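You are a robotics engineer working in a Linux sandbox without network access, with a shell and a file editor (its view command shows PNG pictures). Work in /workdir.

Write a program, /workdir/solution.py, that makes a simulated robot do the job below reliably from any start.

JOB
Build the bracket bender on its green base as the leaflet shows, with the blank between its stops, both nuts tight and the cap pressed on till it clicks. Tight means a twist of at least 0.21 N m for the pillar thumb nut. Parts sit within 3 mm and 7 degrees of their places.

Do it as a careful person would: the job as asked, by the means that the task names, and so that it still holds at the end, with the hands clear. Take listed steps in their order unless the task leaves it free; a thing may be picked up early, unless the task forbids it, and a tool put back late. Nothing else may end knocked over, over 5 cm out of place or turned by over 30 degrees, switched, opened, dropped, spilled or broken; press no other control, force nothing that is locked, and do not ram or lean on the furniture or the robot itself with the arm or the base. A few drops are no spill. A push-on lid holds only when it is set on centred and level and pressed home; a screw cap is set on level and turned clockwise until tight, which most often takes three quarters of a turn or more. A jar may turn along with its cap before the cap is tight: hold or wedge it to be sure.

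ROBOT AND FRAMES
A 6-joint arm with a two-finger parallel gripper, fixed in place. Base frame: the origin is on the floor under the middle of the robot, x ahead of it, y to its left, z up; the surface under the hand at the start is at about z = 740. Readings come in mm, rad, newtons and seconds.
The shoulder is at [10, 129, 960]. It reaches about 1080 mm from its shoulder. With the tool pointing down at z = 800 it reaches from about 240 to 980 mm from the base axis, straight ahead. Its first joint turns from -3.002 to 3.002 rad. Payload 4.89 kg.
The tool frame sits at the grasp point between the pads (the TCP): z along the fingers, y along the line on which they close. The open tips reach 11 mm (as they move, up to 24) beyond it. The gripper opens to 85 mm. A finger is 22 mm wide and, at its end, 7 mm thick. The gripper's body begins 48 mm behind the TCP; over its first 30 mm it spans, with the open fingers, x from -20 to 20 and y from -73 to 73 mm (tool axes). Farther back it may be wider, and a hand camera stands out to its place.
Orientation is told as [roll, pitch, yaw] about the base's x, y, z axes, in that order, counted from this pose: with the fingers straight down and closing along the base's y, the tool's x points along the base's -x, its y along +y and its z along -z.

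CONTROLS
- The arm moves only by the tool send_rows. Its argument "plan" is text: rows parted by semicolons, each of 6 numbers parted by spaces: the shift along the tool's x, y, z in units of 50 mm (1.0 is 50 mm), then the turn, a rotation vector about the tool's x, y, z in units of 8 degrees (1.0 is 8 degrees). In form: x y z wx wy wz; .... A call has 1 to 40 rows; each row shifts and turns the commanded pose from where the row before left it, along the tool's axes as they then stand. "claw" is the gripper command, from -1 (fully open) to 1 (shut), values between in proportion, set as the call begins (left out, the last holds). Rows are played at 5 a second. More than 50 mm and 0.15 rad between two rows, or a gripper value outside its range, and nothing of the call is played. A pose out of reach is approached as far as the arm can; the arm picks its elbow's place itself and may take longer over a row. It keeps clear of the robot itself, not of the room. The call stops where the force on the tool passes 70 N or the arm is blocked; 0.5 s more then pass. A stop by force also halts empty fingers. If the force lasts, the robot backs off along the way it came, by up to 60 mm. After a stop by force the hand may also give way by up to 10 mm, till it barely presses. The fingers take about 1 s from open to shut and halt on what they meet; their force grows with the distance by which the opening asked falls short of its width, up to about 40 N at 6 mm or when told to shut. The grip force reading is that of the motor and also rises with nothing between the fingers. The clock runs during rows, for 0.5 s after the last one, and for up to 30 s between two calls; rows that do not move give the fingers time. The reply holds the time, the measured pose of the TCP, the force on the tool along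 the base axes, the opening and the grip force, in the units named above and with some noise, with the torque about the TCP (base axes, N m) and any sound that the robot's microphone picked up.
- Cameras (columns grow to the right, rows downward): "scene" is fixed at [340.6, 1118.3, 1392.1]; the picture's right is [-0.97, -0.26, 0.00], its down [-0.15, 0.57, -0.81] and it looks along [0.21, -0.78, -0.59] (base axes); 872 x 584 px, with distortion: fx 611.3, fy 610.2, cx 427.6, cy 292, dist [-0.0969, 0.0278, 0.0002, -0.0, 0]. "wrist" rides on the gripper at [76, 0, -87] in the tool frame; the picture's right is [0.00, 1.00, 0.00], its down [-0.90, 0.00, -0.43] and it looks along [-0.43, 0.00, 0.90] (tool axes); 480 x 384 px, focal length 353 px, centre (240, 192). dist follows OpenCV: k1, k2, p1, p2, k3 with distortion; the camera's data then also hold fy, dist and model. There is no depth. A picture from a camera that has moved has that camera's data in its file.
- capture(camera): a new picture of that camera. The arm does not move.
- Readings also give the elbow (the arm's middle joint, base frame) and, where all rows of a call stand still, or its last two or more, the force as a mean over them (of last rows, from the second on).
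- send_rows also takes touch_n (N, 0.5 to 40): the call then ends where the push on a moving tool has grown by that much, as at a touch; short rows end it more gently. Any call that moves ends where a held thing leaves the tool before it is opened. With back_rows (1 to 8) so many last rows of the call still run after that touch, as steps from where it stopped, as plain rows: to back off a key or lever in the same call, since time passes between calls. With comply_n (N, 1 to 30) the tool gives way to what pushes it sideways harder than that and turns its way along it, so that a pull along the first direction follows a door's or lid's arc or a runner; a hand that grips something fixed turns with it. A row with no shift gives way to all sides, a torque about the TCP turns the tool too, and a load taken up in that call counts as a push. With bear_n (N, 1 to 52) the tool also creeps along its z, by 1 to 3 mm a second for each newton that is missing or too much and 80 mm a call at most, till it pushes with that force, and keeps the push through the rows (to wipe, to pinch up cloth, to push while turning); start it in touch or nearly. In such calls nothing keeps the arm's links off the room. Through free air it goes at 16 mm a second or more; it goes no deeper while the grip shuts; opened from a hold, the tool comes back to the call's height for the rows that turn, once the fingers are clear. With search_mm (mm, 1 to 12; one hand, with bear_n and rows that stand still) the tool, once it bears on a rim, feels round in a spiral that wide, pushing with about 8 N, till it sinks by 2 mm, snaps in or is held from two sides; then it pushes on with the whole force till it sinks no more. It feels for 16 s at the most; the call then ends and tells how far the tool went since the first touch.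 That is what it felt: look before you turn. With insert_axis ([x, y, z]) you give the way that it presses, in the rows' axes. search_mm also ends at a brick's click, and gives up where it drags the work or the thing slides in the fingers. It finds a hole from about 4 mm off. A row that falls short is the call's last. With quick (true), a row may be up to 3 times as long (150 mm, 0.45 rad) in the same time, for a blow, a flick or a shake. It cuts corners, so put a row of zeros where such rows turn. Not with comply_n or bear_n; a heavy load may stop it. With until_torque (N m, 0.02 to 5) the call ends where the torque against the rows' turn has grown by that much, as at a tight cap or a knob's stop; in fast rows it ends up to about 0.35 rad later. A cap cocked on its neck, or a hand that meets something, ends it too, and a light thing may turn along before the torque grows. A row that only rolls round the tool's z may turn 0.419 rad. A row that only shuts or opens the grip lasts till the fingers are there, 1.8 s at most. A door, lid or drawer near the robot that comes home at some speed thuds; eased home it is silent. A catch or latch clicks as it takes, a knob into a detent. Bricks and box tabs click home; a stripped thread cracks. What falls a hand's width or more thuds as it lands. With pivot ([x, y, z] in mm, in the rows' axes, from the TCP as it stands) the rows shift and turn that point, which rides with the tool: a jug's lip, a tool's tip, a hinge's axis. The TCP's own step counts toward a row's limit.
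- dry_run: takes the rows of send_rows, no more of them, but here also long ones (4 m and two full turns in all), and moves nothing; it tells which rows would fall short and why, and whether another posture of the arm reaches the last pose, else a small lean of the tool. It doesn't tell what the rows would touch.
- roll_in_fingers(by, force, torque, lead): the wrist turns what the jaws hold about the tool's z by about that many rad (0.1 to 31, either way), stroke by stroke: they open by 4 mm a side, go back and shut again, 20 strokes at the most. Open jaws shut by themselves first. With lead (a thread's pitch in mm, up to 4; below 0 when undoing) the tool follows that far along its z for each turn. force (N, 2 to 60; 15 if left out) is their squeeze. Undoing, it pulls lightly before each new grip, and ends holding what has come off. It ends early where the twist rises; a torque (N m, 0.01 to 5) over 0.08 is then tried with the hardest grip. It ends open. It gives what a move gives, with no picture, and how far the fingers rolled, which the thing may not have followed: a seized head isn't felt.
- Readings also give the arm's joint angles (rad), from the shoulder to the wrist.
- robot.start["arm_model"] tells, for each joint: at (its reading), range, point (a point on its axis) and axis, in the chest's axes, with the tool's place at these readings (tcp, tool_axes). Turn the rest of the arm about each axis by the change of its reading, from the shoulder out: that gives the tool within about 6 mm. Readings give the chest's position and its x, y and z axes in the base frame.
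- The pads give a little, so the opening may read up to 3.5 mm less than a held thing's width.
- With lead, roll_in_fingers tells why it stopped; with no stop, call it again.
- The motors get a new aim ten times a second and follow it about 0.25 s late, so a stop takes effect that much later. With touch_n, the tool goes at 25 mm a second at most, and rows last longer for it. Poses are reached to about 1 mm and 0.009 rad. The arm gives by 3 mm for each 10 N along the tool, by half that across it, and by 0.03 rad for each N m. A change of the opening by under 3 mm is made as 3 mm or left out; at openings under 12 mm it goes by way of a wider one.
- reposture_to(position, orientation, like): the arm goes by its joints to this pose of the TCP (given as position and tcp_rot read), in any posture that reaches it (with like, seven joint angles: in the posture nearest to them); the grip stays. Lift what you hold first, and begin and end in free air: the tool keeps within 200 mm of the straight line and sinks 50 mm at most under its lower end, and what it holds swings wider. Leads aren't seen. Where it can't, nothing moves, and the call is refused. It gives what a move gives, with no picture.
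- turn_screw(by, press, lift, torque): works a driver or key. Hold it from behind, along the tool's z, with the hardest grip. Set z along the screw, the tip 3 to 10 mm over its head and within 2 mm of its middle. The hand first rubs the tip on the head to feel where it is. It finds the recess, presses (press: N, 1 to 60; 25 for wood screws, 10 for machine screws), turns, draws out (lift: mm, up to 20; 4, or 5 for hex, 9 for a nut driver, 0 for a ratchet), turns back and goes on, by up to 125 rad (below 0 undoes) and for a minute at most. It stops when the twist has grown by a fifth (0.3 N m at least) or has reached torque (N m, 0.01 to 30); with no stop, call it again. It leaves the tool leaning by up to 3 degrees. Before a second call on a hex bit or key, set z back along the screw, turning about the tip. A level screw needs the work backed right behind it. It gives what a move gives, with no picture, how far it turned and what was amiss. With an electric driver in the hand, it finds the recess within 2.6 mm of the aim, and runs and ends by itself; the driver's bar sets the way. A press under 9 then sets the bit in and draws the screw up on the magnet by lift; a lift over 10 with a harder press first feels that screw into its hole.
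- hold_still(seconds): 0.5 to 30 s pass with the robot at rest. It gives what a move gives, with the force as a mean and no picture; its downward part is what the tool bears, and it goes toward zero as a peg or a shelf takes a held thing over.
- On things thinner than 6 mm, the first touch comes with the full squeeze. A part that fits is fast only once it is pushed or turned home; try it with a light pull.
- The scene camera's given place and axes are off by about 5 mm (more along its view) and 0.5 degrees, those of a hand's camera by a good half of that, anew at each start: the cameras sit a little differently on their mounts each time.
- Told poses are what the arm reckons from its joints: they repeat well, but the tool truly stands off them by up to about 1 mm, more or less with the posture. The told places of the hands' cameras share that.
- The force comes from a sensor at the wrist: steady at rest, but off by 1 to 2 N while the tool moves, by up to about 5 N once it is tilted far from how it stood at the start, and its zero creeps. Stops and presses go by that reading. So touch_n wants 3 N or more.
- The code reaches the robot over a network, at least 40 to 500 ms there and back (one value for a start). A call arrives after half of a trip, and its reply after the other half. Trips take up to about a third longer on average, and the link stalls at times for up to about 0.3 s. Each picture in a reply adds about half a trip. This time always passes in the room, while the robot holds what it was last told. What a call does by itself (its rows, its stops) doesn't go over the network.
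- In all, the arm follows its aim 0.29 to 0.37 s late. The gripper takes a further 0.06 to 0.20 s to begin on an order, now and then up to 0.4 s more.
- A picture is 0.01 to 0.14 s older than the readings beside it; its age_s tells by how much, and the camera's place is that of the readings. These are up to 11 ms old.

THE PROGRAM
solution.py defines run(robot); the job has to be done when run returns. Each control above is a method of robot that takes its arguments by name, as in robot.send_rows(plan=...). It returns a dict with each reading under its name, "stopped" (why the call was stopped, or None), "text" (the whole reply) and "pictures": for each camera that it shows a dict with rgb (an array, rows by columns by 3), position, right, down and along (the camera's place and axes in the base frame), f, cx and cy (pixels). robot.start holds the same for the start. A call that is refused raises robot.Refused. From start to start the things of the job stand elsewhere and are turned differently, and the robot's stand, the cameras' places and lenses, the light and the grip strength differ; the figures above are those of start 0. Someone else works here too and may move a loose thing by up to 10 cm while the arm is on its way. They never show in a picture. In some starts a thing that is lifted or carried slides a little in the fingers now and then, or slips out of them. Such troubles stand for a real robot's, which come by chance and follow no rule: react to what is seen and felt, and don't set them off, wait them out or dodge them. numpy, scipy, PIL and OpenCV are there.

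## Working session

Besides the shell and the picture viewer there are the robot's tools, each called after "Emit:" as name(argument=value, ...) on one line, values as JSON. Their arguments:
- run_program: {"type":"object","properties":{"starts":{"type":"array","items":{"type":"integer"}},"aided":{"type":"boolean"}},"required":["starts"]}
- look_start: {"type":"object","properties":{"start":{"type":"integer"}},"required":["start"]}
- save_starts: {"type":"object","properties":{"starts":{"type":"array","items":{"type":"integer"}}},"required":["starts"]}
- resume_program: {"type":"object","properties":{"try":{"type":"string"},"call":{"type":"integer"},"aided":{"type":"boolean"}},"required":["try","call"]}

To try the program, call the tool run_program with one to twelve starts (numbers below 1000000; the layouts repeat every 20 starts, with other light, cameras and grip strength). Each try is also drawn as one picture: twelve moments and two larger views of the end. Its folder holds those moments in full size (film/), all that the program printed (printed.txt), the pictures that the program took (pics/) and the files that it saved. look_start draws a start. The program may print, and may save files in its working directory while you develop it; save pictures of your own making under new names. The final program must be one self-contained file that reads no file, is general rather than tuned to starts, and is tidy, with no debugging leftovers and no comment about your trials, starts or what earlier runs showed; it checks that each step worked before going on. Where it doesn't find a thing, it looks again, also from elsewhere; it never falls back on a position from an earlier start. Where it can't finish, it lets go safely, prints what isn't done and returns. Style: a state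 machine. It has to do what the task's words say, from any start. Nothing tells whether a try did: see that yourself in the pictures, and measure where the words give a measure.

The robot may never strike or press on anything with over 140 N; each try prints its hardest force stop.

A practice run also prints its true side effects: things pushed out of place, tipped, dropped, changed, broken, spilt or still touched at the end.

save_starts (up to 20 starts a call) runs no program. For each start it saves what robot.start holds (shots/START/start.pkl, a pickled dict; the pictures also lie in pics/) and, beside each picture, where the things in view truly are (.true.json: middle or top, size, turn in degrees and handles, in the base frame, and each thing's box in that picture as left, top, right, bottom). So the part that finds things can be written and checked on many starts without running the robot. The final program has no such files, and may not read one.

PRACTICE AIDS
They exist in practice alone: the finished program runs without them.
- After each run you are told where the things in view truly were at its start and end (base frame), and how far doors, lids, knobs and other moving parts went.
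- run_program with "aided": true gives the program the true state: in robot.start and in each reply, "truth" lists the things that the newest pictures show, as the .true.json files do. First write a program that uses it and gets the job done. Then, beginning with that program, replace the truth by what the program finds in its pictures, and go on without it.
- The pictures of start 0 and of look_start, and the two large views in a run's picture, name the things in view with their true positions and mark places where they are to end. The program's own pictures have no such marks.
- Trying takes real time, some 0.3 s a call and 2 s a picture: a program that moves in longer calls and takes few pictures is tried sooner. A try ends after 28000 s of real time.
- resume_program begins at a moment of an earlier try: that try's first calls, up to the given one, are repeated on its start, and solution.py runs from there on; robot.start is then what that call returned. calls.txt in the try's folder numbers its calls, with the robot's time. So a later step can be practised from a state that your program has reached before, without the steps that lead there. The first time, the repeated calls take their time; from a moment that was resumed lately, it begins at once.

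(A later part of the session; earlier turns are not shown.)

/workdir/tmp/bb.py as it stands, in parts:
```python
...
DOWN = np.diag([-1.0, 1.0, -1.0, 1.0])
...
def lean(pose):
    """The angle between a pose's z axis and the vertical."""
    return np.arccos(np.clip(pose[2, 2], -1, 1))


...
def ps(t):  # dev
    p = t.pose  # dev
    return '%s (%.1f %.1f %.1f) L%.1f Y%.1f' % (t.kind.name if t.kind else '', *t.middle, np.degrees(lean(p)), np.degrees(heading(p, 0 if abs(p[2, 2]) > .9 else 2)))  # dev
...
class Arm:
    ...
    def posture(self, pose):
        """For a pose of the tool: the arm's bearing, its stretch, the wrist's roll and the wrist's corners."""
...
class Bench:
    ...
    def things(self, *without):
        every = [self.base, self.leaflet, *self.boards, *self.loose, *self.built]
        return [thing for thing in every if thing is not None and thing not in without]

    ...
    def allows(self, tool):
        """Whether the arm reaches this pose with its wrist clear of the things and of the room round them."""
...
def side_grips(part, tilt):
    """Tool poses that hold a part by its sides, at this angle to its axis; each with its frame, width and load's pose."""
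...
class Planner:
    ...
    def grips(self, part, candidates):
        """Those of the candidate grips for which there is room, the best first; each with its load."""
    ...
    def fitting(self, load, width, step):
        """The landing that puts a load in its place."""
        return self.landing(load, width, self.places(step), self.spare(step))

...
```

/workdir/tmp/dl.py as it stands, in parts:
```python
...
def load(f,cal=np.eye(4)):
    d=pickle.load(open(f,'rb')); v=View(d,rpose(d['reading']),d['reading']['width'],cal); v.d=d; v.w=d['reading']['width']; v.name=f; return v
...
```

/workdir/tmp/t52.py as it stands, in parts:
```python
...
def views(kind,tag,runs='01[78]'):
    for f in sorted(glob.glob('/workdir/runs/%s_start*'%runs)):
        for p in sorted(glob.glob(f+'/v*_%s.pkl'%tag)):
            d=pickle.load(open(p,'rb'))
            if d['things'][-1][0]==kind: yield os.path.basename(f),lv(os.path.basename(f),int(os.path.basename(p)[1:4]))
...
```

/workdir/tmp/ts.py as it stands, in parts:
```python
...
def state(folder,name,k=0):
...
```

Emit:
run_program(starts=[83,85,88,89,90,93,97,98,76,67,72,62], aided=true)

```text
start 83: the program ran to its end; ended at 1316 s after 442 calls; force stops 0; side effects: none; picture: runs/019_start83/film.png
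truly, at the start (base frame, mm): bender base middle [646.0, 38.0, 794.0], turned 6.0 degrees; channel die middle [716.0, 246.0, 761.0], turned -95.0 degrees; scribed bracket blank middle [648.0, 252.0, 762.0], turned -95.0 degrees; punch plate middle [718.0, -246.0, 763.0], turned -91.0 degrees; forming punch middle [626.0, -124.0, 776.0], turned 2.0 degrees; steel dowel middle [566.0, 419.0, 764.0], turned 109.0 degrees; spring seat middle [601.0, 403.0, 759.0], turned -95.0 degrees; urethane spring middle [674.0, 421.0, 771.0], turned 146.0 degrees; guide bush middle [573.0, -229.0, 759.0], turned -91.0 degrees; pillar washer middle [571.0, -285.0, 759.0], turned -91.0 degrees; steel dowel middle [683.0, 344.0, 764.0], turned 9.0 degrees; spring seat middle [597.0, 351.0, 759.0], turned -95.0 degrees; urethane spring middle [730.0, 378.0, 771.0], turned -95.0 degrees; guide bush middle [644.0, -231.0, 759.0], turned -91.0 degrees; pillar washer middle [643.0, -287.0, 759.0], turned -91.0 degrees; striking cap middle [569.0, -144.0, 760.0], turned 11.0 degrees
truly, at the end (base frame, mm): bender base middle [646.0, 38.0, 794.0], turned 6.0 degrees; channel die middle [645.0, 38.0, 770.0], turned -173.0 degrees; punch plate middle [646.0, 39.0, 814.0], turned 6.0 degrees; forming punch middle [646.0, 39.0, 815.0], turned 6.0 degrees; guide bush middle [736.0, 48.0, 818.0], turned -62.0 degrees; pillar washer middle [735.0, 48.0, 830.0], turned -55.0 degrees; urethane spring middle [556.0, 28.0, 785.0], turned -129.0 degrees; guide bush middle [556.0, 29.0, 818.0], turned -66.0 degrees; striking cap middle [646.0, 39.0, 841.0], turned 31.0 degrees; pillar thumb nut middle [735.0, 48.0, 840.0], turned -111.0 degrees; pillar thumb nut middle [556.0, 29.0, 840.0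], turned -118.0 degrees; bender leaflet middle [906.0, -27.0, 873.0], turned -92.0 degrees; die parts board middle [654.0, 300.0, 752.0], turned -95.0 degrees; punch parts board middle [646.0, -245.0, 752.0], turned -91.0 degrees
bring: the arm did not arrive (stopped in row 5: the held thing left the tool)
take: the bush does not come up
The bender is built: both nuts are tight and the cap has clicked.

start 85: the program ran to its end; ended at 1559 s after 546 calls; force stops 0; side effects: none; picture: runs/019_start85/film.png
truly, at the start (base frame, mm): bender base middle [708.0, 99.0, 794.0], turned 13.0 degrees; channel die middle [766.0, 302.0, 761.0], turned -90.0 degrees; scribed bracket blank middle [698.0, 302.0, 762.0], turned -90.0 degrees; punch plate middle [782.0, -199.0, 763.0], turned -95.0 degrees; forming punch middle [715.0, -109.0, 776.0], turned -95.0 degrees; steel dowel middle [596.0, 482.0, 755.0], turned -48.0 degrees; blank stop middle [624.0, 274.0, 763.0], turned -90.0 degrees; spring seat middle [638.0, 448.0, 759.0], turned -90.0 degrees; urethane spring middle [725.0, 405.0, 771.0], turned -2.0 degrees; guide bush middle [629.0, -120.0, 759.0], turned -33.0 degrees; pillar washer middle [633.0, -230.0, 759.0], turned -95.0 degrees; steel dowel middle [825.0, 371.0, 755.0], turned 120.0 degrees; blank stop middle [624.0, 244.0, 763.0], turned -90.0 degrees; spring seat middle [638.0, 396.0, 759.0], turned -90.0 degrees; urethane spring middle [768.0, 435.0, 771.0], turned -90.0 degrees; guide bush middle [692.0, -173.0, 759.0], turned 142.0 degrees
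truly, at the end (base frame, mm): bender base middle [708.0, 99.0, 794.0], turned 13.0 degrees; channel die middle [707.0, 99.0, 770.0], turned -167.0 degrees; scribed bracket blank middle [707.0, 98.0, 783.0], turned -167.0 degrees; punch plate middle [707.0, 99.0, 814.0], turned 13.0 degrees; forming punch middle [707.0, 99.0, 815.0], turned -167.0 degrees; guide bush middle [620.0, 79.0, 818.0], turned -10.0 degrees; pillar washer middle [796.0, 119.0, 830.0], turned -62.0 degrees; spring seat middle [620.0, 79.0, 760.0], turned -112.0 degrees; guide bush middle [795.0, 119.0, 818.0], turned 156.0 degrees; pillar washer middle [620.0, 79.0, 830.0], turned -66.0 degrees; striking cap middle [707.0, 99.0, 842.0], turned -135.0 degrees; pillar thumb nut middle [796.0, 119.0, 840.0], turned -116.0 degrees; pillar thumb nut middle [620.0, 79.0, 840.0], turned -136.0 degrees; bender leaflet middle [958.0, 98.0, 873.0], turned -90.0 degrees; die parts board middle [700.0, 350.0, 752.0], turned -90.0 degrees; punch parts board middle [710.0, -194.0, 752.0], turned -95.0 degrees
choose: there is no room to grip the dowel
bring: the arm did not arrive (stopped in row 4: the held thing left the tool)
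take: the fingers did not shut on the bush
The bender is built: both nuts are tight and the cap has clicked.

start 88: the program ran to its end; ended at 1176 s after 499 calls; force stops 0; side effects: none; picture: runs/019_start88/film.png
truly, at the start (base frame, mm): bender base middle [585.0, 294.0, 794.0], turned -173.0 degrees; channel die middle [666.0, 552.0, 761.0], turned -90.0 degrees; scribed bracket blank middle [598.0, 552.0, 762.0], turned -90.0 degrees; punch plate middle [678.0, 58.0, 763.0], turned -91.0 degrees; forming punch middle [592.0, 168.0, 776.0], turned -6.0 degrees; steel dowel middle [645.0, 717.0, 764.0], turned 173.0 degrees; blank stop middle [524.0, 524.0, 763.0], turned -90.0 degrees; spring seat middle [538.0, 698.0, 759.0], turned -90.0 degrees; urethane spring middle [587.0, 658.0, 771.0], turned -66.0 degrees; guide bush middle [519.0, 89.0, 759.0], turned -108.0 degrees; pillar washer middle [531.0, 17.0, 759.0], turned -91.0 degrees; steel dowel middle [576.0, 731.0, 755.0], turned 31.0 degrees; blank stop middle [524.0, 494.0, 763.0], turned -90.0 degrees; spring seat middle [538.0, 646.0, 759.0], turned -90.0 degrees; urethane spring middle [681.0, 712.0, 771.0], turned 99.0 degrees; guide bush middle [604.0, 72.0, 759.0], turned -91.0 degrees
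truly, at the end (base frame, mm): bender base middle [585.0, 294.0, 794.0], turned -173.0 degrees; channel die middle [586.0, 293.0, 770.0], turned -172.0 degrees; scribed bracket blank middle [587.0, 293.0, 783.0], turned -172.0 degrees; punch plate middle [678.0, 58.0, 763.0], turned -91.0 degrees; forming punch middle [592.0, 168.0, 776.0], turned -6.0 degrees; blank stop middle [647.0, 301.0, 784.0], turned -109.0 degrees; spring seat middle [674.0, 305.0, 761.0], turned -80.0 degrees; urethane spring middle [496.0, 283.0, 786.0], turned -92.0 degrees; pillar washer middle [531.0, 17.0, 759.0], turned -91.0 degrees; blank stop middle [525.0, 285.0, 784.0], turned -98.0 degrees; spring seat middle [496.0, 283.0, 761.0], turned -111.0 degrees; urethane spring middle [386.0, 172.0, 762.0], turned -131.0 degrees; pillar washer middle [603.0, 16.0, 759.0], turned -91.0 degrees; striking cap middle [525.0, 166.0, 760.0], turned 16.0 degrees; pillar thumb nut middle [531.0, -39.0, 757.0], turned -91.0 degrees; pillar thumb nut middle [603.0, -40.0, 757.0], turned -91.0 degrees
Not done: spring, plate, bush, bush, punch, washer, washer, nut, nut, cap

start 89: the program ran to its end; ended at 1323 s after 413 calls; force stops 0; side effects: none; picture: runs/019_start89/film.png
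truly, at the start (base frame, mm): bender base middle [592.0, 356.0, 794.0], turned -139.0 degrees; channel die middle [666.0, 602.0, 761.0], turned -90.0 degrees; scribed bracket blank middle [598.0, 602.0, 762.0], turned -90.0 degrees; punch plate middle [672.0, 100.0, 763.0], turned -90.0 degrees; forming punch middle [598.0, 185.0, 776.0], turned -90.0 degrees; steel dowel middle [612.0, 687.0, 764.0], turned -141.0 degrees; blank stop middle [524.0, 574.0, 763.0], turned -90.0 degrees; spring seat middle [538.0, 748.0, 759.0], turned -90.0 degrees; urethane spring middle [608.0, 735.0, 771.0], turned -90.0 degrees; guide bush middle [526.0, 114.0, 759.0], turned -90.0 degrees; pillar washer middle [526.0, 58.0, 759.0], turned -90.0 degrees; steel dowel middle [496.0, 747.0, 764.0], turned -11.0 degrees; blank stop middle [524.0, 544.0, 763.0], turned -90.0 degrees; spring seat middle [538.0, 696.0, 759.0], turned -90.0 degrees; urethane spring middle [664.0, 814.0, 754.0], turned 2.0 degrees; guide bush middle [598.0, 114.0, 759.0], turned -90.0 degrees
truly, at the end (base frame, mm): bender base middle [592.0, 356.0, 794.0], turned -139.0 degrees; channel die middle [592.0, 356.0, 770.0], turned -139.0 degrees; scribed bracket blank middle [594.0, 356.0, 783.0], turned -139.0 degrees; punch plate middle [593.0, 356.0, 814.0], turned 41.0 degrees; forming punch middle [593.0, 356.0, 815.0], turned -140.0 degrees; guide bush middle [660.0, 415.0, 818.0], turned -68.0 degrees; pillar washer middle [660.0, 415.0, 830.0], turned -58.0 degrees; guide bush middle [524.0, 297.0, 818.0], turned -92.0 degrees; striking cap middle [593.0, 356.0, 841.0], turned -69.0 degrees; pillar thumb nut middle [660.0, 415.0, 840.0], turned -123.0 degrees; pillar thumb nut middle [524.0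, 297.0, 840.0], turned -117.0 degrees; bender leaflet middle [834.0, 324.0, 873.0], turned -92.0 degrees; punch parts board middle [600.0, 100.0, 752.0], turned -90.0 degrees; die parts board middle [600.0, 650.0, 752.0], turned -90.0 degrees
The bender is built: both nuts are tight and the cap has clicked.

start 90: the program ran to its end; ended at 1250 s after 371 calls; force stops 0; side effects: none; picture: runs/019_start90/film.png
truly, at the start (base frame, mm): bender base middle [583.0, 407.0, 794.0], turned -45.0 degrees; channel die middle [466.0, 616.0, 761.0], turned -46.0 degrees; scribed bracket blank middle [417.0, 569.0, 762.0], turned -46.0 degrees; punch plate middle [820.0, 277.0, 763.0], turned -42.0 degrees; forming punch middle [708.0, 280.0, 776.0], turned -42.0 degrees; steel dowel middle [296.0, 660.0, 764.0], turned -70.0 degrees; spring seat middle [272.0, 633.0, 759.0], turned -46.0 degrees; urethane spring middle [307.0, 702.0, 771.0], turned 133.0 degrees; guide bush middle [712.0, 179.0, 759.0], turned -42.0 degrees; pillar washer middle [753.0, 141.0, 759.0], turned -42.0 degrees; steel dowel middle [363.0, 645.0, 764.0], turned -54.0 degrees; blank stop middle [403.0, 476.0, 763.0], turned -46.0 degrees; spring seat middle [308.0, 595.0, 759.0], turned -46.0 degrees; urethane spring middle [375.0, 714.0, 771.0], turned -46.0 degrees; guide bush middle [760.0, 232.0, 759.0], turned -42.0 degrees; pillar washer middle [801.0, 194.0, 759.0], turned -42.0 degrees
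truly, at the end (base frame, mm): bender base middle [583.0, 407.0, 794.0], turned -45.0 degrees; channel die middle [582.0, 406.0, 770.0], turned 135.0 degrees; scribed bracket blank middle [582.0, 406.0, 783.0], turned 135.0 degrees; punch plate middle [583.0, 407.0, 814.0], turned -45.0 degrees; forming punch middle [584.0, 407.0, 815.0], turned -45.0 degrees; spring seat middle [520.0, 470.0, 760.0], turned -146.0 degrees; urethane spring middle [519.0, 471.0, 785.0], turned 70.0 degrees; guide bush middle [520.0, 470.0, 818.0], turned -14.0 degrees; pillar washer middle [520.0, 470.0, 830.0], turned -14.0 degrees; guide bush middle [647.0, 343.0, 818.0], turned -39.0 degrees; pillar washer middle [647.0, 343.0, 830.0], turned -32.0 degrees; striking cap middle [584.0, 407.0, 841.0], turned -14.0 degrees; pillar thumb nut middle [520.0, 470.0, 840.0], turned -72.0 degrees; pillar thumb nut middle [647.0, 343.0, 840.0], turned -85.0 degrees; bender leaflet middle [707.0, 651.0, 873.0], turned -45.0 degrees; punch parts board middle [772.0, 224.0, 752.0], turned -42.0 degrees
The bender is built: both nuts are tight and the cap has clicked.

start 93: the program ran to its end; ended at 519 s after 245 calls; force stops 0; side effects: none; picture: runs/019_start93/film.png
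truly, at the start (base frame, mm): bender base middle [596.0, 215.0, 794.0], turned -2.0 degrees; channel die middle [670.0, 453.0, 761.0], turned -86.0 degrees; scribed bracket blank middle [602.0, 449.0, 762.0], turned -86.0 degrees; punch plate middle [672.0, -50.0, 763.0], turned -90.0 degrees; forming punch middle [591.0, 109.0, 767.0], turned 63.0 degrees; steel dowel middle [732.0, 401.0, 755.0], turned 116.0 degrees; blank stop middle [530.0, 415.0, 763.0], turned -86.0 degrees; spring seat middle [532.0, 590.0, 759.0], turned -86.0 degrees; urethane spring middle [654.0, 615.0, 771.0], turned 7.0 degrees; guide bush middle [525.0, -16.0, 759.0], turned 149.0 degrees; pillar washer middle [526.0, -92.0, 759.0], turned -90.0 degrees; steel dowel middle [603.0, 532.0, 764.0], turned -43.0 degrees; blank stop middle [532.0, 385.0, 763.0], turned -86.0 degrees; spring seat middle [536.0, 538.0, 759.0], turned -86.0 degrees; urethane spring middle [669.0, 559.0, 771.0], turned -101.0 degrees; guide bush middle [603.0, -19.0, 759.0], turned 6.0 degrees
truly, at the end (base frame, mm): bender base middle [596.0, 215.0, 794.0], turned -2.0 degrees; channel die middle [357.0, 244.0, 752.0], turned -170.0 degrees; scribed bracket blank middle [602.0, 449.0, 762.0], turned -86.0 degrees; punch plate middle [672.0, -50.0, 763.0], turned -90.0 degrees; forming punch middle [591.0, 109.0, 767.0], turned 63.0 degrees; steel dowel middle [546.0, 217.0, 762.0], turned 88.0 degrees; guide bush middle [525.0, -16.0, 759.0], turned 149.0 degrees; pillar washer middle [526.0, -92.0, 759.0], turned -90.0 degrees; steel dowel middle [636.0, 214.0, 761.0], turned -61.0 degrees; urethane spring middle [669.0, 559.0, 771.0], turned -101.0 degrees; guide bush middle [603.0, -19.0, 759.0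], turned 6.0 degrees; pillar washer middle [598.0, -92.0, 759.0], turned -90.0 degrees; striking cap middle [537.0, 43.0, 760.0], turned 148.0 degrees; pillar thumb nut middle [526.0, -148.0, 757.0], turned -90.0 degrees; pillar thumb nut middle [598.0, -148.0, 757.0], turned -90.0 degrees; die parts board middle [601.0, 497.0, 752.0], turned -86.0 degrees
insert: the die does not go in
recover: the base is not in sight
bring: the base is not where it was
recover: the base is not in sight
recover: the base is not in sight
recover: the base is not in sight
recover: the base is not in sight
recover: the base is not in sight
recover: the base is not in sight
recover: the base is not in sight
recover: the base is not in sight
recover: the base is not in sight
recover: the base is not in sight
Not done: die, stop, stop, blank, spring seat, spring seat, spring, spring, plate, bush, bush, punch, washer, washer, nut, nut, cap

start 97: the program ran to its end; ended at 787 s after 406 calls; force stops 0; side effects: none; picture: runs/019_start97/film.png
truly, at the start (base frame, mm): bender base middle [600.0, 349.0, 794.0], turned 21.0 degrees; channel die middle [657.0, 600.0, 761.0], turned -93.0 degrees; scribed bracket blank middle [589.0, 603.0, 762.0], turned -93.0 degrees; punch plate middle [672.0, 100.0, 763.0], turned -90.0 degrees; forming punch middle [598.0, 185.0, 776.0], turned -90.0 degrees; steel dowel middle [590.0, 527.0, 764.0], turned 92.0 degrees; blank stop middle [514.0, 579.0, 763.0], turned -93.0 degrees; spring seat middle [536.0, 752.0, 759.0], turned -93.0 degrees; urethane spring middle [593.0, 693.0, 771.0], turned -174.0 degrees; guide bush middle [526.0, 114.0, 759.0], turned -90.0 degrees; pillar washer middle [526.0, 58.0, 759.0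], turned -90.0 degrees; steel dowel middle [722.0, 723.0, 755.0], turned -59.0 degrees; blank stop middle [512.0, 549.0, 763.0], turned -93.0 degrees; spring seat middle [534.0, 700.0, 759.0], turned -93.0 degrees; urethane spring middle [616.0, 773.0, 771.0], turned -98.0 degrees; guide bush middle [598.0, 114.0, 759.0], turned -90.0 degrees
truly, at the end (base frame, mm): bender base middle [600.0, 349.0, 794.0], turned 20.0 degrees; channel die middle [657.0, 600.0, 761.0], turned -93.0 degrees; scribed bracket blank middle [589.0, 603.0, 762.0], turned -93.0 degrees; punch plate middle [672.0, 100.0, 763.0], turned -90.0 degrees; forming punch middle [598.0, 185.0, 776.0], turned -90.0 degrees; blank stop middle [514.0, 579.0, 763.0], turned -93.0 degrees; spring seat middle [536.0, 752.0, 759.0], turned -93.0 degrees; urethane spring middle [593.0, 693.0, 771.0], turned -174.0 degrees; guide bush middle [526.0, 114.0, 759.0], turned -90.0 degrees; pillar washer middle [526.0, 58.0, 759.0], turned -90.0 degrees; steel dowel middle [722.0, 723.0, 755.0], turned -59.0 degrees; blank stop middle [512.0, 549.0, 763.0], turned -93.0 degrees; spring seat middle [534.0, 700.0, 759.0], turned -93.0 degrees; urethane spring middle [616.0, 773.0, 771.0], turned -98.0 degrees; guide bush middle [598.0, 114.0, 759.0], turned -90.0 degrees; pillar washer middle [598.0, 58.0, 759.0], turned -90.0 degrees
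choose: there is no room to grip the dowel
choose: there is no room to grip the dowel
choose: there is no room to grip the dowel
choose: there is no room to grip the dowel
choose: there is no room to grip the dowel
choose: there is no room to grip the dowel
choose: there is no room to grip the dowel
choose: there is no room to grip the dowel
choose: there is no room to grip the dowel
choose: there is no room to grip the dowel
choose: there is no room to grip the dowel
choose: there is no room to grip the dowel
choose: there is no room to grip the dowel
choose: there is no room to grip the dowel
Not done: dowel, die, stop, stop, blank, spring seat, spring seat, spring, spring, plate, bush, bush, punch, washer, washer, nut, nut, cap

start 98: the program ran to its end; ended at 1176 s after 376 calls; force stops 0; side effects: none; picture: runs/019_start98/film.png
truly, at the start (base frame, mm): bender base middle [685.0, -195.0, 794.0], turned -2.0 degrees; channel die middle [768.0, 101.0, 761.0], turned -90.0 degrees; scribed bracket blank middle [700.0, 101.0, 762.0], turned -90.0 degrees; punch plate middle [772.0, -400.0, 763.0], turned -90.0 degrees; forming punch middle [671.0, -295.0, 776.0], turned -94.0 degrees; steel dowel middle [749.0, 283.0, 755.0], turned 129.0 degrees; blank stop middle [613.0, 89.0, 762.0], turned 54.0 degrees; spring seat middle [639.0, 246.0, 759.0], turned -90.0 degrees; urethane spring middle [709.0, 234.0, 771.0], turned -90.0 degrees; guide bush middle [626.0, -386.0, 759.0], turned -90.0 degrees; pillar washer middle [626.0, -442.0, 759.0], turned -90.0 degrees; steel dowel middle [802.0, 260.0, 764.0], turned 74.0 degrees; blank stop middle [627.0, 42.0, 763.0], turned -90.0 degrees; spring seat middle [640.0, 194.0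, 759.0], turned -90.0 degrees; urethane spring middle [769.0, 234.0, 771.0], turned -90.0 degrees; guide bush middle [698.0, -386.0, 759.0], turned -90.0 degrees
truly, at the end (base frame, mm): bender base middle [685.0, -195.0, 794.0], turned -2.0 degrees; channel die middle [684.0, -195.0, 770.0], turned -2.0 degrees; punch plate middle [685.0, -194.0, 814.0], turned -2.0 degrees; forming punch middle [686.0, -194.0, 815.0], turned 178.0 degrees; spring seat middle [595.0, -191.0, 760.0], turned -95.0 degrees; guide bush middle [595.0, -191.0, 818.0], turned -72.0 degrees; pillar washer middle [595.0, -191.0, 830.0], turned -78.0 degrees; guide bush middle [775.0, -198.0, 818.0], turned -79.0 degrees; pillar washer middle [775.0, -198.0, 830.0], turned -63.0 degrees; striking cap middle [686.0, -194.0, 841.0], turned 118.0 degrees; pillar thumb nut middle [775.0, -198.0, 840.0], turned -55.0 degrees; pillar thumb nut middle [595.0, -191.0, 840.0], turned -135.0 degrees; bender leaflet middle [940.0, -131.0, 873.0], turned -93.0 degrees; punch parts board middle [700.0, -400.0, 752.0], turned -90.0 degrees; die parts board middle [702.0, 149.0, 752.0], turned -90.0 degrees
The bender is built: both nuts are tight and the cap has clicked.

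start 76: the program ran to its end; ended at 1834 s after 664 calls; force stops 0; side effects: none; picture: runs/019_start76/film.png
truly, at the start (base frame, mm): bender base middle [600.0, 375.0, 794.0], turned -90.0 degrees; channel die middle [666.0, 602.0, 761.0], turned -90.0 degrees; scribed bracket blank middle [598.0, 602.0, 762.0], turned -90.0 degrees; punch plate middle [672.0, 100.0, 763.0], turned -90.0 degrees; forming punch middle [598.0, 185.0, 776.0], turned -90.0 degrees; steel dowel middle [561.0, 518.0, 755.0], turned -85.0 degrees; blank stop middle [524.0, 574.0, 763.0], turned -90.0 degrees; spring seat middle [538.0, 748.0, 759.0], turned -90.0 degrees; urethane spring middle [689.0, 816.0, 754.0], turned 179.0 degrees; guide bush middle [467.0, 4.0, 753.0], turned -32.0 degrees; pillar washer middle [526.0, 58.0, 759.0], turned -90.0 degrees; steel dowel middle [618.0, 676.0, 764.0], turned 175.0 degrees; blank stop middle [553.0, 534.0, 753.0], turned -170.0 degrees; spring seat middle [538.0, 696.0, 759.0], turned -90.0 degrees; urethane spring middle [660.0, 705.0, 771.0], turned 119.0 degrees; guide bush middle [598.0, 114.0, 759.0], turned -90.0 degrees
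truly, at the end (base frame, mm): bender base middle [600.0, 375.0, 794.0], turned -90.0 degrees; channel die middle [601.0, 375.0, 770.0], turned -90.0 degrees; scribed bracket blank middle [602.0, 374.0, 783.0], turned -90.0 degrees; punch plate middle [601.0, 375.0, 814.0], turned 90.0 degrees; forming punch middle [601.0, 375.0, 815.0], turned -90.0 degrees; spring seat middle [600.0, 465.0, 760.0], turned -56.0 degrees; guide bush middle [600.0, 465.0, 818.0], turned -4.0 degrees; pillar washer middle [600.0, 464.0, 830.0], turned -57.0 degrees; guide bush middle [600.0, 285.0, 818.0], turned -59.0 degrees; pillar washer middle [600.0, 285.0, 830.0], turned -59.0 degrees; striking cap middle [601.0, 375.0, 841.0], turned 152.0 degrees; pillar thumb nut middle [600.0, 465.0, 840.0], turned -104.0 degrees; pillar thumb nut middle [600.0, 285.0, 840.0], turned -58.0 degrees; bender leaflet middle [845.0, 391.0, 873.0], turned -94.0 degrees; die parts board middle [600.0, 650.0, 752.0], turned -90.0 degrees; punch parts board middle [600.0, 100.0, 752.0], turned -90.0 degrees
check: the plate is not in its place
bring: the arm did not arrive (stopped in row 4: the held thing left the tool)
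audit: the plate is no longer in its place
bring: the arm did not arrive (stopped in row 6: the held thing left the tool)
The bender is built: both nuts are tight and the cap has clicked.

start 67: the program ran to its end; ended at 816 s after 367 calls; force stops 0; side effects: none; picture: runs/019_start67/film.png
truly, at the start (base frame, mm): bender base middle [600.0, 75.0, 794.0], turned -90.0 degrees; channel die middle [682.0, 302.0, 761.0], turned -88.0 degrees; scribed bracket blank middle [614.0, 300.0, 762.0], turned -88.0 degrees; punch plate middle [667.0, -192.0, 763.0], turned -91.0 degrees; forming punch middle [595.0, -106.0, 776.0], turned -91.0 degrees; steel dowel middle [650.0, 465.0, 764.0], turned 83.0 degrees; blank stop middle [541.0, 270.0, 763.0], turned -88.0 degrees; spring seat middle [550.0, 445.0, 759.0], turned -88.0 degrees; urethane spring middle [701.0, 419.0, 771.0], turned -40.0 degrees; guide bush middle [522.0, -176.0, 759.0], turned -91.0 degrees; pillar washer middle [521.0, -232.0, 759.0], turned -91.0 degrees; steel dowel middle [593.0, 467.0, 764.0], turned -167.0 degrees; blank stop middle [542.0, 240.0, 763.0], turned -88.0 degrees; spring seat middle [551.0, 393.0, 759.0], turned -88.0 degrees; urethane spring middle [466.0, 474.0, 754.0], turned 71.0 degrees; guide bush middle [594.0, -177.0, 759.0], turned -91.0 degrees
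truly, at the end (base frame, mm): bender base middle [600.0, 75.0, 794.0], turned -90.0 degrees; channel die middle [360.0, 83.0, 752.0], turned 165.0 degrees; scribed bracket blank middle [614.0, 300.0, 762.0], turned -88.0 degrees; punch plate middle [667.0, -192.0, 763.0], turned -91.0 degrees; forming punch middle [595.0, -106.0, 776.0], turned -91.0 degrees; steel dowel middle [600.0, 115.0, 761.0], turned 11.0 degrees; blank stop middle [541.0, 270.0, 763.0], turned -88.0 degrees; spring seat middle [550.0, 445.0, 759.0], turned -88.0 degrees; urethane spring middle [701.0, 419.0, 771.0], turned -40.0 degrees; guide bush middle [522.0, -176.0, 759.0], turned -91.0 degrees; pillar washer middle [521.0, -232.0, 759.0], turned -91.0 degrees; steel dowel middle [600.0, 35.0, 761.0], turned 119.0 degrees; blank stop middle [542.0, 240.0, 763.0], turned -88.0 degrees; spring seat middle [552.0, 393.0, 759.0], turned -88.0 degrees; urethane spring middle [466.0, 474.0, 754.0], turned 71.0 degrees; pillar thumb nut middle [520.0, -288.0, 757.0], turned -91.0 degrees
take: the fingers met something beside the die
Not done: die, stop, stop, blank, spring seat, spring seat, spring, spring, plate, bush, bush, punch, washer, washer, nut, nut, cap

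start 72: the program ran to its end; ended at 1396 s after 465 calls; force stops 0; side effects: none; picture: runs/019_start72/film.png
truly, at the start (base frame, mm): bender base middle [600.0, 175.0, 794.0], turned -90.0 degrees; channel die middle [666.0, 402.0, 761.0], turned -90.0 degrees; scribed bracket blank middle [598.0, 402.0, 762.0], turned -90.0 degrees; punch plate middle [672.0, -100.0, 763.0], turned -90.0 degrees; forming punch middle [598.0, -15.0, 776.0], turned -90.0 degrees; steel dowel middle [487.0, 563.0, 764.0], turned -26.0 degrees; blank stop middle [524.0, 374.0, 763.0], turned -90.0 degrees; spring seat middle [538.0, 548.0, 759.0], turned -90.0 degrees; urethane spring middle [619.0, 616.0, 754.0], turned 3.0 degrees; guide bush middle [526.0, -86.0, 759.0], turned -90.0 degrees; pillar washer middle [526.0, -142.0, 759.0], turned -90.0 degrees; steel dowel middle [715.0, 318.0, 755.0], turned 103.0 degrees; blank stop middle [524.0, 344.0, 763.0], turned -90.0 degrees; spring seat middle [538.0, 496.0, 759.0], turned -90.0 degrees; urethane spring middle [687.0, 521.0, 771.0], turned 44.0 degrees; guide bush middle [578.0, -82.0, 759.0], turned -1.0 degrees
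truly, at the end (base frame, mm): bender base middle [600.0, 175.0, 794.0], turned -90.0 degrees; channel die middle [600.0, 176.0, 770.0], turned -91.0 degrees; scribed bracket blank middle [600.0, 177.0, 783.0], turned -90.0 degrees; punch plate middle [600.0, 175.0, 814.0], turned 90.0 degrees; forming punch middle [600.0, 175.0, 815.0], turned -90.0 degrees; guide bush middle [600.0, 265.0, 818.0], turned -61.0 degrees; pillar washer middle [600.0, 265.0, 830.0], turned -23.0 degrees; guide bush middle [600.0, 85.0, 818.0], turned 29.0 degrees; pillar washer middle [601.0, 85.0, 830.0], turned -64.0 degrees; striking cap middle [600.0, 175.0, 842.0], turned 52.0 degrees; pillar thumb nut middle [600.0, 265.0, 840.0], turned -100.0 degrees; pillar thumb nut middle [600.0, 85.0, 840.0], turned -118.0 degrees; bender leaflet middle [843.0, 155.0, 873.0], turned -89.0 degrees; die parts board middle [600.0, 450.0, 752.0], turned -90.0 degrees; punch parts board middle [600.0, -100.0, 752.0], turned -90.0 degrees
bring: the arm did not arrive (stopped in row 19: the held thing left the tool)
aim: the cap is not where it was
The bender is built: both nuts are tight and the cap has clicked.

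start 62: the program ran to its end; ended at 1303 s after 434 calls; force stops 0; side effects: none; picture: runs/019_start62/film.png
truly, at the start (base frame, mm): bender base middle [609.0, 368.0, 794.0], turned -175.0 degrees; channel die middle [663.0, 557.0, 761.0], turned -84.0 degrees; scribed bracket blank middle [595.0, 550.0, 762.0], turned -84.0 degrees; punch plate middle [672.0, 50.0, 763.0], turned -90.0 degrees; forming punch middle [631.0, 209.0, 767.0], turned -172.0 degrees; steel dowel middle [648.0, 653.0, 764.0], turned -156.0 degrees; blank stop middle [525.0, 515.0, 763.0], turned -84.0 degrees; spring seat middle [520.0, 689.0, 759.0], turned -84.0 degrees; urethane spring middle [591.0, 684.0, 771.0], turned -84.0 degrees; guide bush middle [525.0, 110.0, 759.0], turned -67.0 degrees; pillar washer middle [526.0, 8.0, 759.0], turned -90.0 degrees; steel dowel middle [520.0, 602.0, 764.0], turned -44.0 degrees; blank stop middle [528.0, 485.0, 763.0], turned -84.0 degrees; spring seat middle [526.0, 637.0, 759.0], turned -84.0 degrees; urethane spring middle [651.0, 710.0, 771.0], turned 81.0 degrees; guide bush middle [598.0, 64.0, 759.0], turned -90.0 degrees
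truly, at the end (base frame, mm): bender base middle [609.0, 368.0, 794.0], turned -175.0 degrees; channel die middle [608.0, 368.0, 770.0], turned -175.0 degrees; scribed bracket blank middle [607.0, 368.0, 783.0], turned -175.0 degrees; punch plate middle [608.0, 368.0, 814.0], turned 5.0 degrees; forming punch middle [608.0, 367.0, 815.0], turned -175.0 degrees; urethane spring middle [520.0, 361.0, 785.0], turned -105.0 degrees; guide bush middle [519.0, 361.0, 818.0], turned -48.0 degrees; pillar washer middle [698.0, 376.0, 830.0], turned -56.0 degrees; spring seat middle [519.0, 361.0, 760.0], turned -122.0 degrees; guide bush middle [698.0, 376.0, 818.0], turned -64.0 degrees; pillar washer middle [520.0, 361.0, 830.0], turned -56.0 degrees; striking cap middle [608.0, 367.0, 842.0], turned -53.0 degrees; pillar thumb nut middle [699.0, 376.0, 840.0], turned -115.0 degrees; pillar thumb nut middle [519.0, 361.0, 840.0], turned -39.0 degrees; bender leaflet middle [847.0, 266.0, 873.0], turned -88.0 degrees; die parts board middle [592.0, 598.0, 752.0], turned -84.0 degrees
bring: the arm did not arrive (stopped in row 6: the held thing left the tool)
The bender is built: both nuts are tight and the cap has clicked.
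```

```bash
cd /workdir
cd tmp; cat > t60.py <<'E'
from t52 import *
import collections
NAMES={'channel die':'die','scribed bracket blank':'blank','punch plate':'plate','forming punch':'punch','steel dowel':'dowel','blank stop':'stop','spring seat':'spring seat','urethane spring':'spring','guide bush':'bush','pillar washer':'washer','striking cap':'cap','pillar thumb nut':'nut','bender base':'base'}
def tr(v,t):
    T=v.d['truth']; T=T['things'] if isinstance(T,dict) and 'things' in T else T
    if isinstance(T,dict): T=T['wrist']
    c=[x for x in T if NAMES.get(x['name'])==t.kind.name]
    return min(c,key=lambda x:np.linalg.norm(np.array(x['centre'])-t.middle)) if c else None
if __name__=='__main__':
  for kind in ('dowel','die','stop','blank','spring seat','spring','plate','bush','punch','washer','nut','cap'):
    out=[];A=[]
    for f,v in views(kind,'aim','019'):
        x=tr(v,v.things[-1])
        if x and np.linalg.norm(np.array(x['centre'])-v.things[-1].middle)<5: A.append((np.array(x['centre'])-v.things[-1].middle)@v.tool[:3,:3])
    D=[]
    for f,v in views(kind,'load','019'):
        h=v.things[-1]; x=tr(v,h)
        if x and lean(v.tool@DOWN)<.1:
            d=(np.array(x['centre'])-h.middle)@v.tool[:3,:3]
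            if np.linalg.norm(d)<30: D.append(np.r_[d,x['tilt']]); out.append('%s:%.1f/%.1f%s'%(f[-2:],d[0],d[2],'t%d'%x['tilt'] if x['tilt']%180 else '')) if abs(d[0]-np.median(A,0)[0])>1.3 or abs(d[2]-np.median(A,0)[2])>1.5 or x['tilt']%180>2 else 0
    print(kind,'aim',np.median(A,0).round(1),np.std(A,0).round(1),'load',len(D),np.median(D,0).round(1),' '.join(out[:22]))
E
python t60.py
```

```text
dowel aim [0.3 0.5 0. ] [0.7 1.  0.5] load 23 [ 0.2 -0.1  0.   0. ] 85:-0.4/-0.9t4 85:-1.4/-0.7t3
die aim [ 0.4 -0.2  0.2] [0.6 0.7 0.4] load 15 [ 0.4 -0.3  0.4  1. ] 62:-0.6/1.9 67:-0.4/6.6t11 76:0.3/-0.5t6 76:0.9/1.9t4 85:0.4/2.6t3 93:2.4/0.2t1 93:0.7/5.6t14
stop aim [0.3 0.2 0.4] [1.  0.8 0.7] load 19 [ 0.3  0.1 -0.4  0. ] 62:-1.0/0.8 72:-0.3/-1.2 76:1.0/-1.2t1 76:2.0/0.7t90 83:0.6/-1.8 85:-1.7/-0.2t1 85:-1.8/-0.5 88:1.2/-2.0 89:2.0/-1.1t1
blank aim [ 0.1 -0.1 -0. ] [0.9 0.8 0.6] load 9 [0.5 0.1 0.8 0. ] 62:-0.3/1.8 72:2.0/-0.1 89:0.2/1.5
spring seat aim [-0.   0.4  0.2] [0.9 0.8 0.5] load 18 [ 0.2 -0.1  0.2  0. ] 85:-1.4/0.7t1 90:1.5/-0.9
spring aim [0.2 0.3 0.6] [0.7 0.7 0.6] load 17 [0.1 0.1 0.4 1. ] 85:-2.1/0.8
plate aim [0.1 0.3 0.2] [0.9 0.9 0.5] load 9 [ 0.2 -0.2  2.2  0. ] 62:0.5/2.2 76:-0.3/3.2 83:0.6/4.5 89:0.0/3.0 98:1.5/3.6t1
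bush aim [ 0.6  0.2 -0.4] [1.1 0.7 0.5] load 17 [0.5 0.  0.1 0. ] 72:-0.9/0.1 72:-1.3/0.6t1 76:1.2/2.6 76:1.7/-0.2t66 85:-1.5/0.8 85:-1.4/-0.5 90:-0.7/-0.5 90:-0.9/-0.2 98:0.5/1.1t1 98:1.1/1.2
punch aim [-0.6 -0.1  0.2] [0.9 1.  0.3] load 8 [-0.   0.1  0.3  0. ] 76:0.8/0.3 89:1.2/1.0
washer aim [-0.1 -0.  -0. ] [0.9 0.5 0.4] load 10 [-0.1  0.   0.1  1. ] 72:-1.4/0.2t1 76:1.4/-0.7t1 85:-1.6/-0.3t1 90:-1.6/-0.1
nut aim nan nan load 0 nan 
cap aim [ 0.4  0.7 -0.2] [0. 0. 0.] load 1 [ 0.3  0.1 -0.6  0. ] 
numpy/_core/fromnumeric.py:3860: RuntimeWarning: Mean of empty slice.
  return _methods._mean(a, axis=axis, dtype=dtype,
numpy/_core/_methods.py:144: RuntimeWarning: invalid value encountered in scalar divide
  ret = ret.dtype.type(ret / rcount)
numpy/_core/_methods.py:222: RuntimeWarning: Degrees of freedom <= 0 for slice
  ret = _var(a, axis=axis, dtype=dtype, out=out, ddof=ddof,
numpy/_core/_methods.py:180: RuntimeWarning: invalid value encountered in divide
  arrmean = um.true_divide(arrmean, div, out=arrmean,
numpy/_core/_methods.py:214: RuntimeWarning: invalid value encountered in scalar divide
  ret = ret.dtype.type(ret / rcount)
```

```bash
cd /workdir; awk '/CHOOSE.*die/{f=1} f' runs/019_start67/log.txt | grep -v "^  \[v\|^ *load  \|rival\|polish\|^CHOOSE\|  at \|lifted" | cut -c1-150 | head -48; echo ======; awk '/CHOOSE.*spring 90/{f=1} f' runs/019_start88/log.txt | grep -v "^  \[v\|^ *load  \|rival\|polish\|^CHOOSE\|  at \|lifted" | cut -c1-150 | head -24
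```

```text
  plan die (683.0 303.0 760.3) L0.0 Y-88.2 slant None open 65 room 8.61 lean 0.00 0.12 short 0.00 load [28.    0.   29.01]
AIM t=195 cpu=25 call=87 die 0
  aim die (682.9 302.9 760.3) L0.0 Y-88.1 0.59 (0.02 -0.16 0.01 | -0.0 0.0 0.1)
TAKE t=204 cpu=25 call=90 die 0
  floor (-0.03 -1.03 -3.54 | 0.4 -0.1 0.1)
TROUBLE the fingers met something beside the die
RECOVER t=212 cpu=25 call=92 die 0
HUNT t=213 cpu=25 call=93 die 0
  board die board (616.3 348.9 751.3) L0.2 Y-88.3 0.61
  found die (683.0 302.7 760.4) L0.0 Y-88.2 0.62
STUDY t=235 cpu=26 call=106 die 0
  study die (682.7 302.5 761.1) L0.0 Y-88.0 0.59
  plan die (682.7 302.5 761.1) L0.0 Y-88.0 slant None open 70 room 10.80 lean 0.00 0.12 short 0.00 load [28.   -0.   31.05]
AIM t=247 cpu=27 call=111 die 0
  aim die (682.7 302.9 761.0) L0.0 Y-88.1 0.59 (-0.37 0.01 -0.01 | -0.0 -0.0 -0.0)
TAKE t=253 cpu=27 call=114 die 0
  shut 56.00 40.80 [0.3, 0.6, 1.0]
BRING t=265 cpu=27 call=118 die 0
  load * 0.43 [-0.02  0.01  5.82] [-0.   -9.46 -0.06] 56.00
PARK t=273 cpu=27 call=120 die 0
  load * 0.46 [ 0.14  0.02 -1.35] [-0.03  0.    0.03] 56.00
  parked True die (360.6 83.8 751.9) L0.0 Y165.6 0.00 [-0.56  0.39  3.09] [0.0, -0.1, 0.2]
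STUDY t=290 cpu=27 call=126 die 0
  study die (361.0 84.1 752.2) L0.0 Y165.5 0.65
  plan die (361.0 84.1 752.2) L0.0 Y165.5 slant 0.00 open 70 room 12.00 lean 15.00 15.00 short 0.00 load [22.58  0.   35.98]
AIM t=302 cpu=27 call=133 die 0
  aim die (361.2 83.9 752.1) L0.0 Y165.4 0.68 (-0.28 0.12 -0.02 | 0.0 -0.0 -0.1)
TAKE t=308 cpu=27 call=136 die 0
  shut 56.00 40.60 [-1.4, 0.5, 4.2]
PARK t=320 cpu=27 call=140 die 0
  load * 0.52 [-0.18  0.04  0.  ] [-0.01  0.05  0.04] 56.00
  parked True die (360.6 83.8 751.9) L0.0 Y165.6 0.00 [-0.32 -0.1   0.53] [-0.4, 0.5, -2.7]
STUDY t=333 cpu=27 call=146 die 0
  study die (359.9 83.9 752.1) L0.0 Y165.7 0.63
  plan die (359.9 83.9 752.1) L0.0 Y165.7 slant 0.00 open 70 room 12.00 lean 15.00 15.00 short 0.00 load [22.58  0.   35.98]
AIM t=345 cpu=28 call=153 die 0
  aim die (359.9 83.4 752.1) L0.0 Y165.7 0.69 (-0.16 0.49 -0.01 | 0.0 -0.0 -0.0)
TAKE t=352 cpu=28 call=156 die 0
  shut 56.00 40.50 [-2.2, 1.4, 9.8]
PARK t=364 cpu=28 call=160 die 0
  load * 0.50 [ 0.16 -0.07  0.01] [ 0.    0.03 -0.06] 56.00
  parked True die (360.6 83.8 751.9) L0.0 Y165.6 0.00 [-0.85 -0.17  0.54] [-0.2, 0.5, -2.6]
STUDY t=377 cpu=28 call=166 die 0
  study die (359.8 84.0 752.1) L0.0 Y165.5 0.56
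  plan die (359.8 84.0 752.1) L0.0 Y165.5 slant 0.00 open 70 room 12.00 lean 15.00 15.00 short 0.00 load [22.58  0.   35.98]
AIM t=389 cpu=28 call=173 die 0
  aim die (359.6 84.0 752.1) L0.0 Y165.4 0.66 (0.19 0.07 -0.02 | 0.0 -0.0 -0.1)
TAKE t=395 cpu=28 call=176 die 0
======
  plan spring (682.1 711.5 771.3) L0.0 Y0.2 slant 0.00 open 42.80 room 12.00 lean 15.00 15.00 short 0.00 load [ 9.33 -0.   50.8 ]
AIM t=542 cpu=42 call=225 spring 90.00
  aim spring (682.1 711.4 771.3) L0.0 Y0.2 0.78 (-0.07 -0.11 -0.00 | 0.0 -0.0 0.0)
TAKE t=549 cpu=42 call=228 spring 90.00
  shut 25.10 30.80 [-0.8, -0.2, 2.1]
PARK t=561 cpu=42 call=232 spring 90.00
  load * 0.28 [ 0.01 -0.    0.  ] [ 0.    0.03 -0.  ] 24.80
  parked True spring (387.1 171.8 762.7) L0.0 Y-92.3 0.00 [-0.21 -0.14  0.43] [0.5, 0.7, 1.3]
STUDY t=579 cpu=43 call=238 spring 90.00
  study spring (387.7 171.9 762.1) L0.0 Y-93.3 0.74
  plan spring (387.7 171.9 762.1) L0.0 Y-93.3 slant 0.00 open 42.80 room 12.00 lean 15.00 15.00 short 0.00 load [-9.33  0.   50.8 ]
AIM t=592 cpu=43 call=245 spring 90.00
  aim spring (387.5 172.0 762.1) L0.0 Y-93.3 0.78 (-0.09 -0.20 -0.00 | 0.0 0.0 0.0)
TAKE t=599 cpu=43 call=248 spring 90.00
  shut 25.10 31.10 [-0.3, -0.1, 3.0]
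PARK t=611 cpu=43 call=252 spring 90.00
  load * 0.39 [-0.06  0.02  0.  ] [0.01 0.01 0.  ] 25.10
  parked True spring (387.1 171.8 762.7) L0.0 Y-2.3 0.00 [-1.6  -0.26 -0.24] [-0.3, -0.6, 0.9]
STUDY t=625 cpu=44 call=258 spring 90.00
  study spring (385.4 171.0 762.8) L0.0 Y-171.6 0.74
  plan spring (385.4 171.0 762.8) L0.0 Y-171.6 slant 0.00 open 42.80 room 12.00 lean 15.00 15.00 short 0.00 load [-9.33  0.   50.8 ]
AIM t=638 cpu=44 call=265 spring 90.00
  aim spring (385.4 171.3 762.8) L0.0 Y-171.6 0.77 (-0.07 -0.22 -0.00 | -0.0 0.0 -0.0)
TAKE t=644 cpu=44 call=268 spring 90.00
```

```bash
cd /workdir/tmp; cat > t61.py <<'E'
from ts import *
def last(folder,name='aim'):
    f=open('/workdir/runs/%s/states.pkl'%folder,'rb'); k=0
    while True:
        try: n,s,d=pickle.load(f)
        except EOFError: break
        k+=s==name
    return state(folder,name,k-1)
if __name__=='__main__':
  for f in sys.argv[1:]:
    b=last(f); part=b.part; P=b.planner; print(ps(part))
    C=list(side_grips(part,0)); print([(round(b.arm.posture(c[0])[1]),round(b.arm.posture(c[0])[2],1),b.bench.allows(c[0])) for c in C[::max(1,len(C)//4)]])
    G=P.grips(part,C); print(len(G),[P.fitting(l,g.width,b.step) is not None for g,l in G[:12]])
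E
python t61.py 019_start67 019_start88; cd ..;  awk '/CHOOSE.*dowel/{f=1} f' runs/019_start93/log.txt | grep -v "^  \[v\|^ *load  \|rival\|polish\|^CHOOSE\|  at \|lifted" | cut -c1-190 | grep -n "" | sed -n '14,62p'
```

```text
die (359.8 84.3 752.1) lean 0.0 yaw 165.5
[(214, np.float64(-3.1), False), (163, np.float64(-3.0), False), (163, np.float64(0.1), False), (214, np.float64(0.1), False)]
0 []
spring (386.1 171.3 762.8) lean 0.0 yaw -0.1
[(254, np.float64(1.3), False), (254, np.float64(-0.3), False), (254, np.float64(-1.9), False), (254, np.float64(2.8), False)]
0 []
14: close look at dowel (530.1 -0.5 762.7) L90.0 Y147.0
15:  doubtful [(0.34, 'dowel (535.9 29.2 753.7) L81.1 Y-177.4'), (0.27, 'dowel (531.1 -34.4 753.6) L90.0 Y-129.5'), (0.22, 'dowel (518.1 -36.5 753.2) L90.0 Y137.3'), (0.22, 'dowel (523.1 -40.6 
16:  plan dowel (603.0 533.0 764.0) L0.0 Y-0.7 slant None open 22 room 12.00 lean 0.00 0.15 short 0.00 load [ 0.    0.   41.67]
17:AIM t=254 cpu=50 call=116 dowel -40.00
18:  aim dowel (602.6 533.3 764.0) L0.0 Y-0.7 0.73 (-0.43 0.29 -0.00 | 0.0 -0.0 0.0)
19:TAKE t=262 cpu=50 call=119 dowel -40.00
20:  shut 8.20 21.70 [0.3, 1.4, -0.2]
21:BRING t=271 cpu=50 call=123 dowel -40.00
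22:  load * 0.76 [0.05 0.04 0.  ] [ 0.01 -0.01 -0.  ] 8.20
23:  stack 0.76 (-0.00 -0.33 -0.01 | -0.0 -0.0 -0.2) far 0.77 (-0.00 -0.34 -0.01 | -0.0 -0.0 -0.2)
24:INSERT t=276 cpu=51 call=125 dowel -40.00
25:  start False (-0.52 0.11 -0.05 | 0.2 0.1 -0.0)
26:  bottom False [-0.31  0.13 -0.55] 0.00 [-0.7, 0.1, 4.8]
27:RELEASE t=283 cpu=51 call=128 dowel -40.00
28:CHECK t=286 cpu=51 call=130 dowel -40.00
29:  stack 0.71 (0.20 0.16 -0.02 | 0.0 -0.0 0.0) far 0.58 (0.18 0.61 -0.02 | 0.0 -0.0 0.0)
30:  check dowel 0.75 (0.09 0.11 -0.05 | 0.0 0.0 0.0) off 0.15 raised 0.75 (-0.05 0.31 0.02 | 0.4 0.5 -0.0) 0.07
31:HUNT t=288 cpu=51 call=132 dowel 40.00
32:  board die board (601.0 497.9 751.8) L0.3 Y-86.1 0.72
33:  doubtful [(0.3, 'dowel (758.3 404.7 766.8) L90.0 Y-96.7'), (0.28, 'dowel (524.8 430.0 753.8) L90.0 Y6.7'), (0.28, 'dowel (689.7 269.4 746.9) L9.7 Y-0.5'), (0.27, 'dowel (524.4 431.3 752.9)
34: close look at dowel (758.3 404.7 766.8) L90.0 Y-96.7
35:  found dowel (731.1 402.8 755.7) L0.0 Y0.1 0.63
36:  plan dowel (731.1 402.8 755.7) L0.0 Y0.1 slant None open 22 room 8.58 lean 0.00 0.15 short 0.00 load [ 0.   -0.   49.35]
37:AIM t=322 cpu=58 call=150 dowel 40.00
38:  aim dowel (731.2 402.6 755.7) L0.0 Y0.1 0.78 (0.17 -0.16 0.00 | 0.0 0.0 -0.0)
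39:TAKE t=329 cpu=58 call=153 dowel 40.00
40:  shut 8.20 21.70 [0.0, 0.6, 0.3]
41:BRING t=338 cpu=58 call=157 dowel 40.00
42:  load * 0.72 [ 0.36 -0.07  0.  ] [-0.02 -0.02  0.  ] 8.20
43:  stack 0.64 (0.07 0.03 -0.01 | 0.0 0.0 -0.1) far 0.60 (0.03 -0.05 -0.01 | 0.0 0.0 -0.2)
44:INSERT t=343 cpu=58 call=159 dowel 40.00
45:  start False (0.10 -0.03 0.72 | 0.2 -0.3 0.2)
46:  bottom False [ 0.39 -0.05 -0.01] 0.00 [0.1, 0.5, 5.0]
47:RELEASE t=350 cpu=58 call=162 dowel 40.00
48:CHECK t=353 cpu=58 call=164 dowel 40.00
49:  stack 0.69 (-0.07 0.10 -0.01 | 0.0 0.0 0.1) far 0.69 (-0.07 0.09 -0.01 | 0.0 0.0 0.0)
50:  check dowel 0.73 (0.23 -0.13 -0.09 | 0.0 0.0 0.0) off 0.27 raised 0.76 (0.38 -0.07 -0.75 | 0.4 -0.5 -0.0) -0.70
51:  plan die (669.6 454.4 761.0) L0.0 Y-86.0 slant None open 65 room 8.59 lean 0.00 0.14 short 0.00 load [28.    0.   29.03]
52:AIM t=355 cpu=58 call=166 die 0
53:  aim die (669.0 454.7 761.0) L0.0 Y-85.9 0.64 (-0.34 -0.58 0.00 | 0.0 0.0 0.1)
54:TAKE t=361 cpu=58 call=169 die 0
55:  shut 56.10 21.60 [-1.1, 2.3, 4.2]
56:BRING t=373 cpu=59 call=173 die 0
57:  load * 0.39 [ 0.01 -0.03  1.92] [-0.02 -0.08  0.01] 56.10
58:  stack 0.75 (-0.27 -0.19 -0.01 | 0.0 -0.0 -0.0) far 0.74 (-0.22 -0.22 -0.01 | 0.0 -0.0 0.1)
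59:INSERT t=379 cpu=59 call=175 die 0
60:  start False (-0.38 -0.10 0.23 | -0.1 -0.0 0.3)
61:  bottom True [ 0.26 -0.22 15.56] 0.00 [-0.1, 0.9, -2.6]
62:  bear [2.9, -2.5, 4.6] {'stopped': None, 'the tool went since the first touch': [-1.8, -0.3, -1.3]}
```

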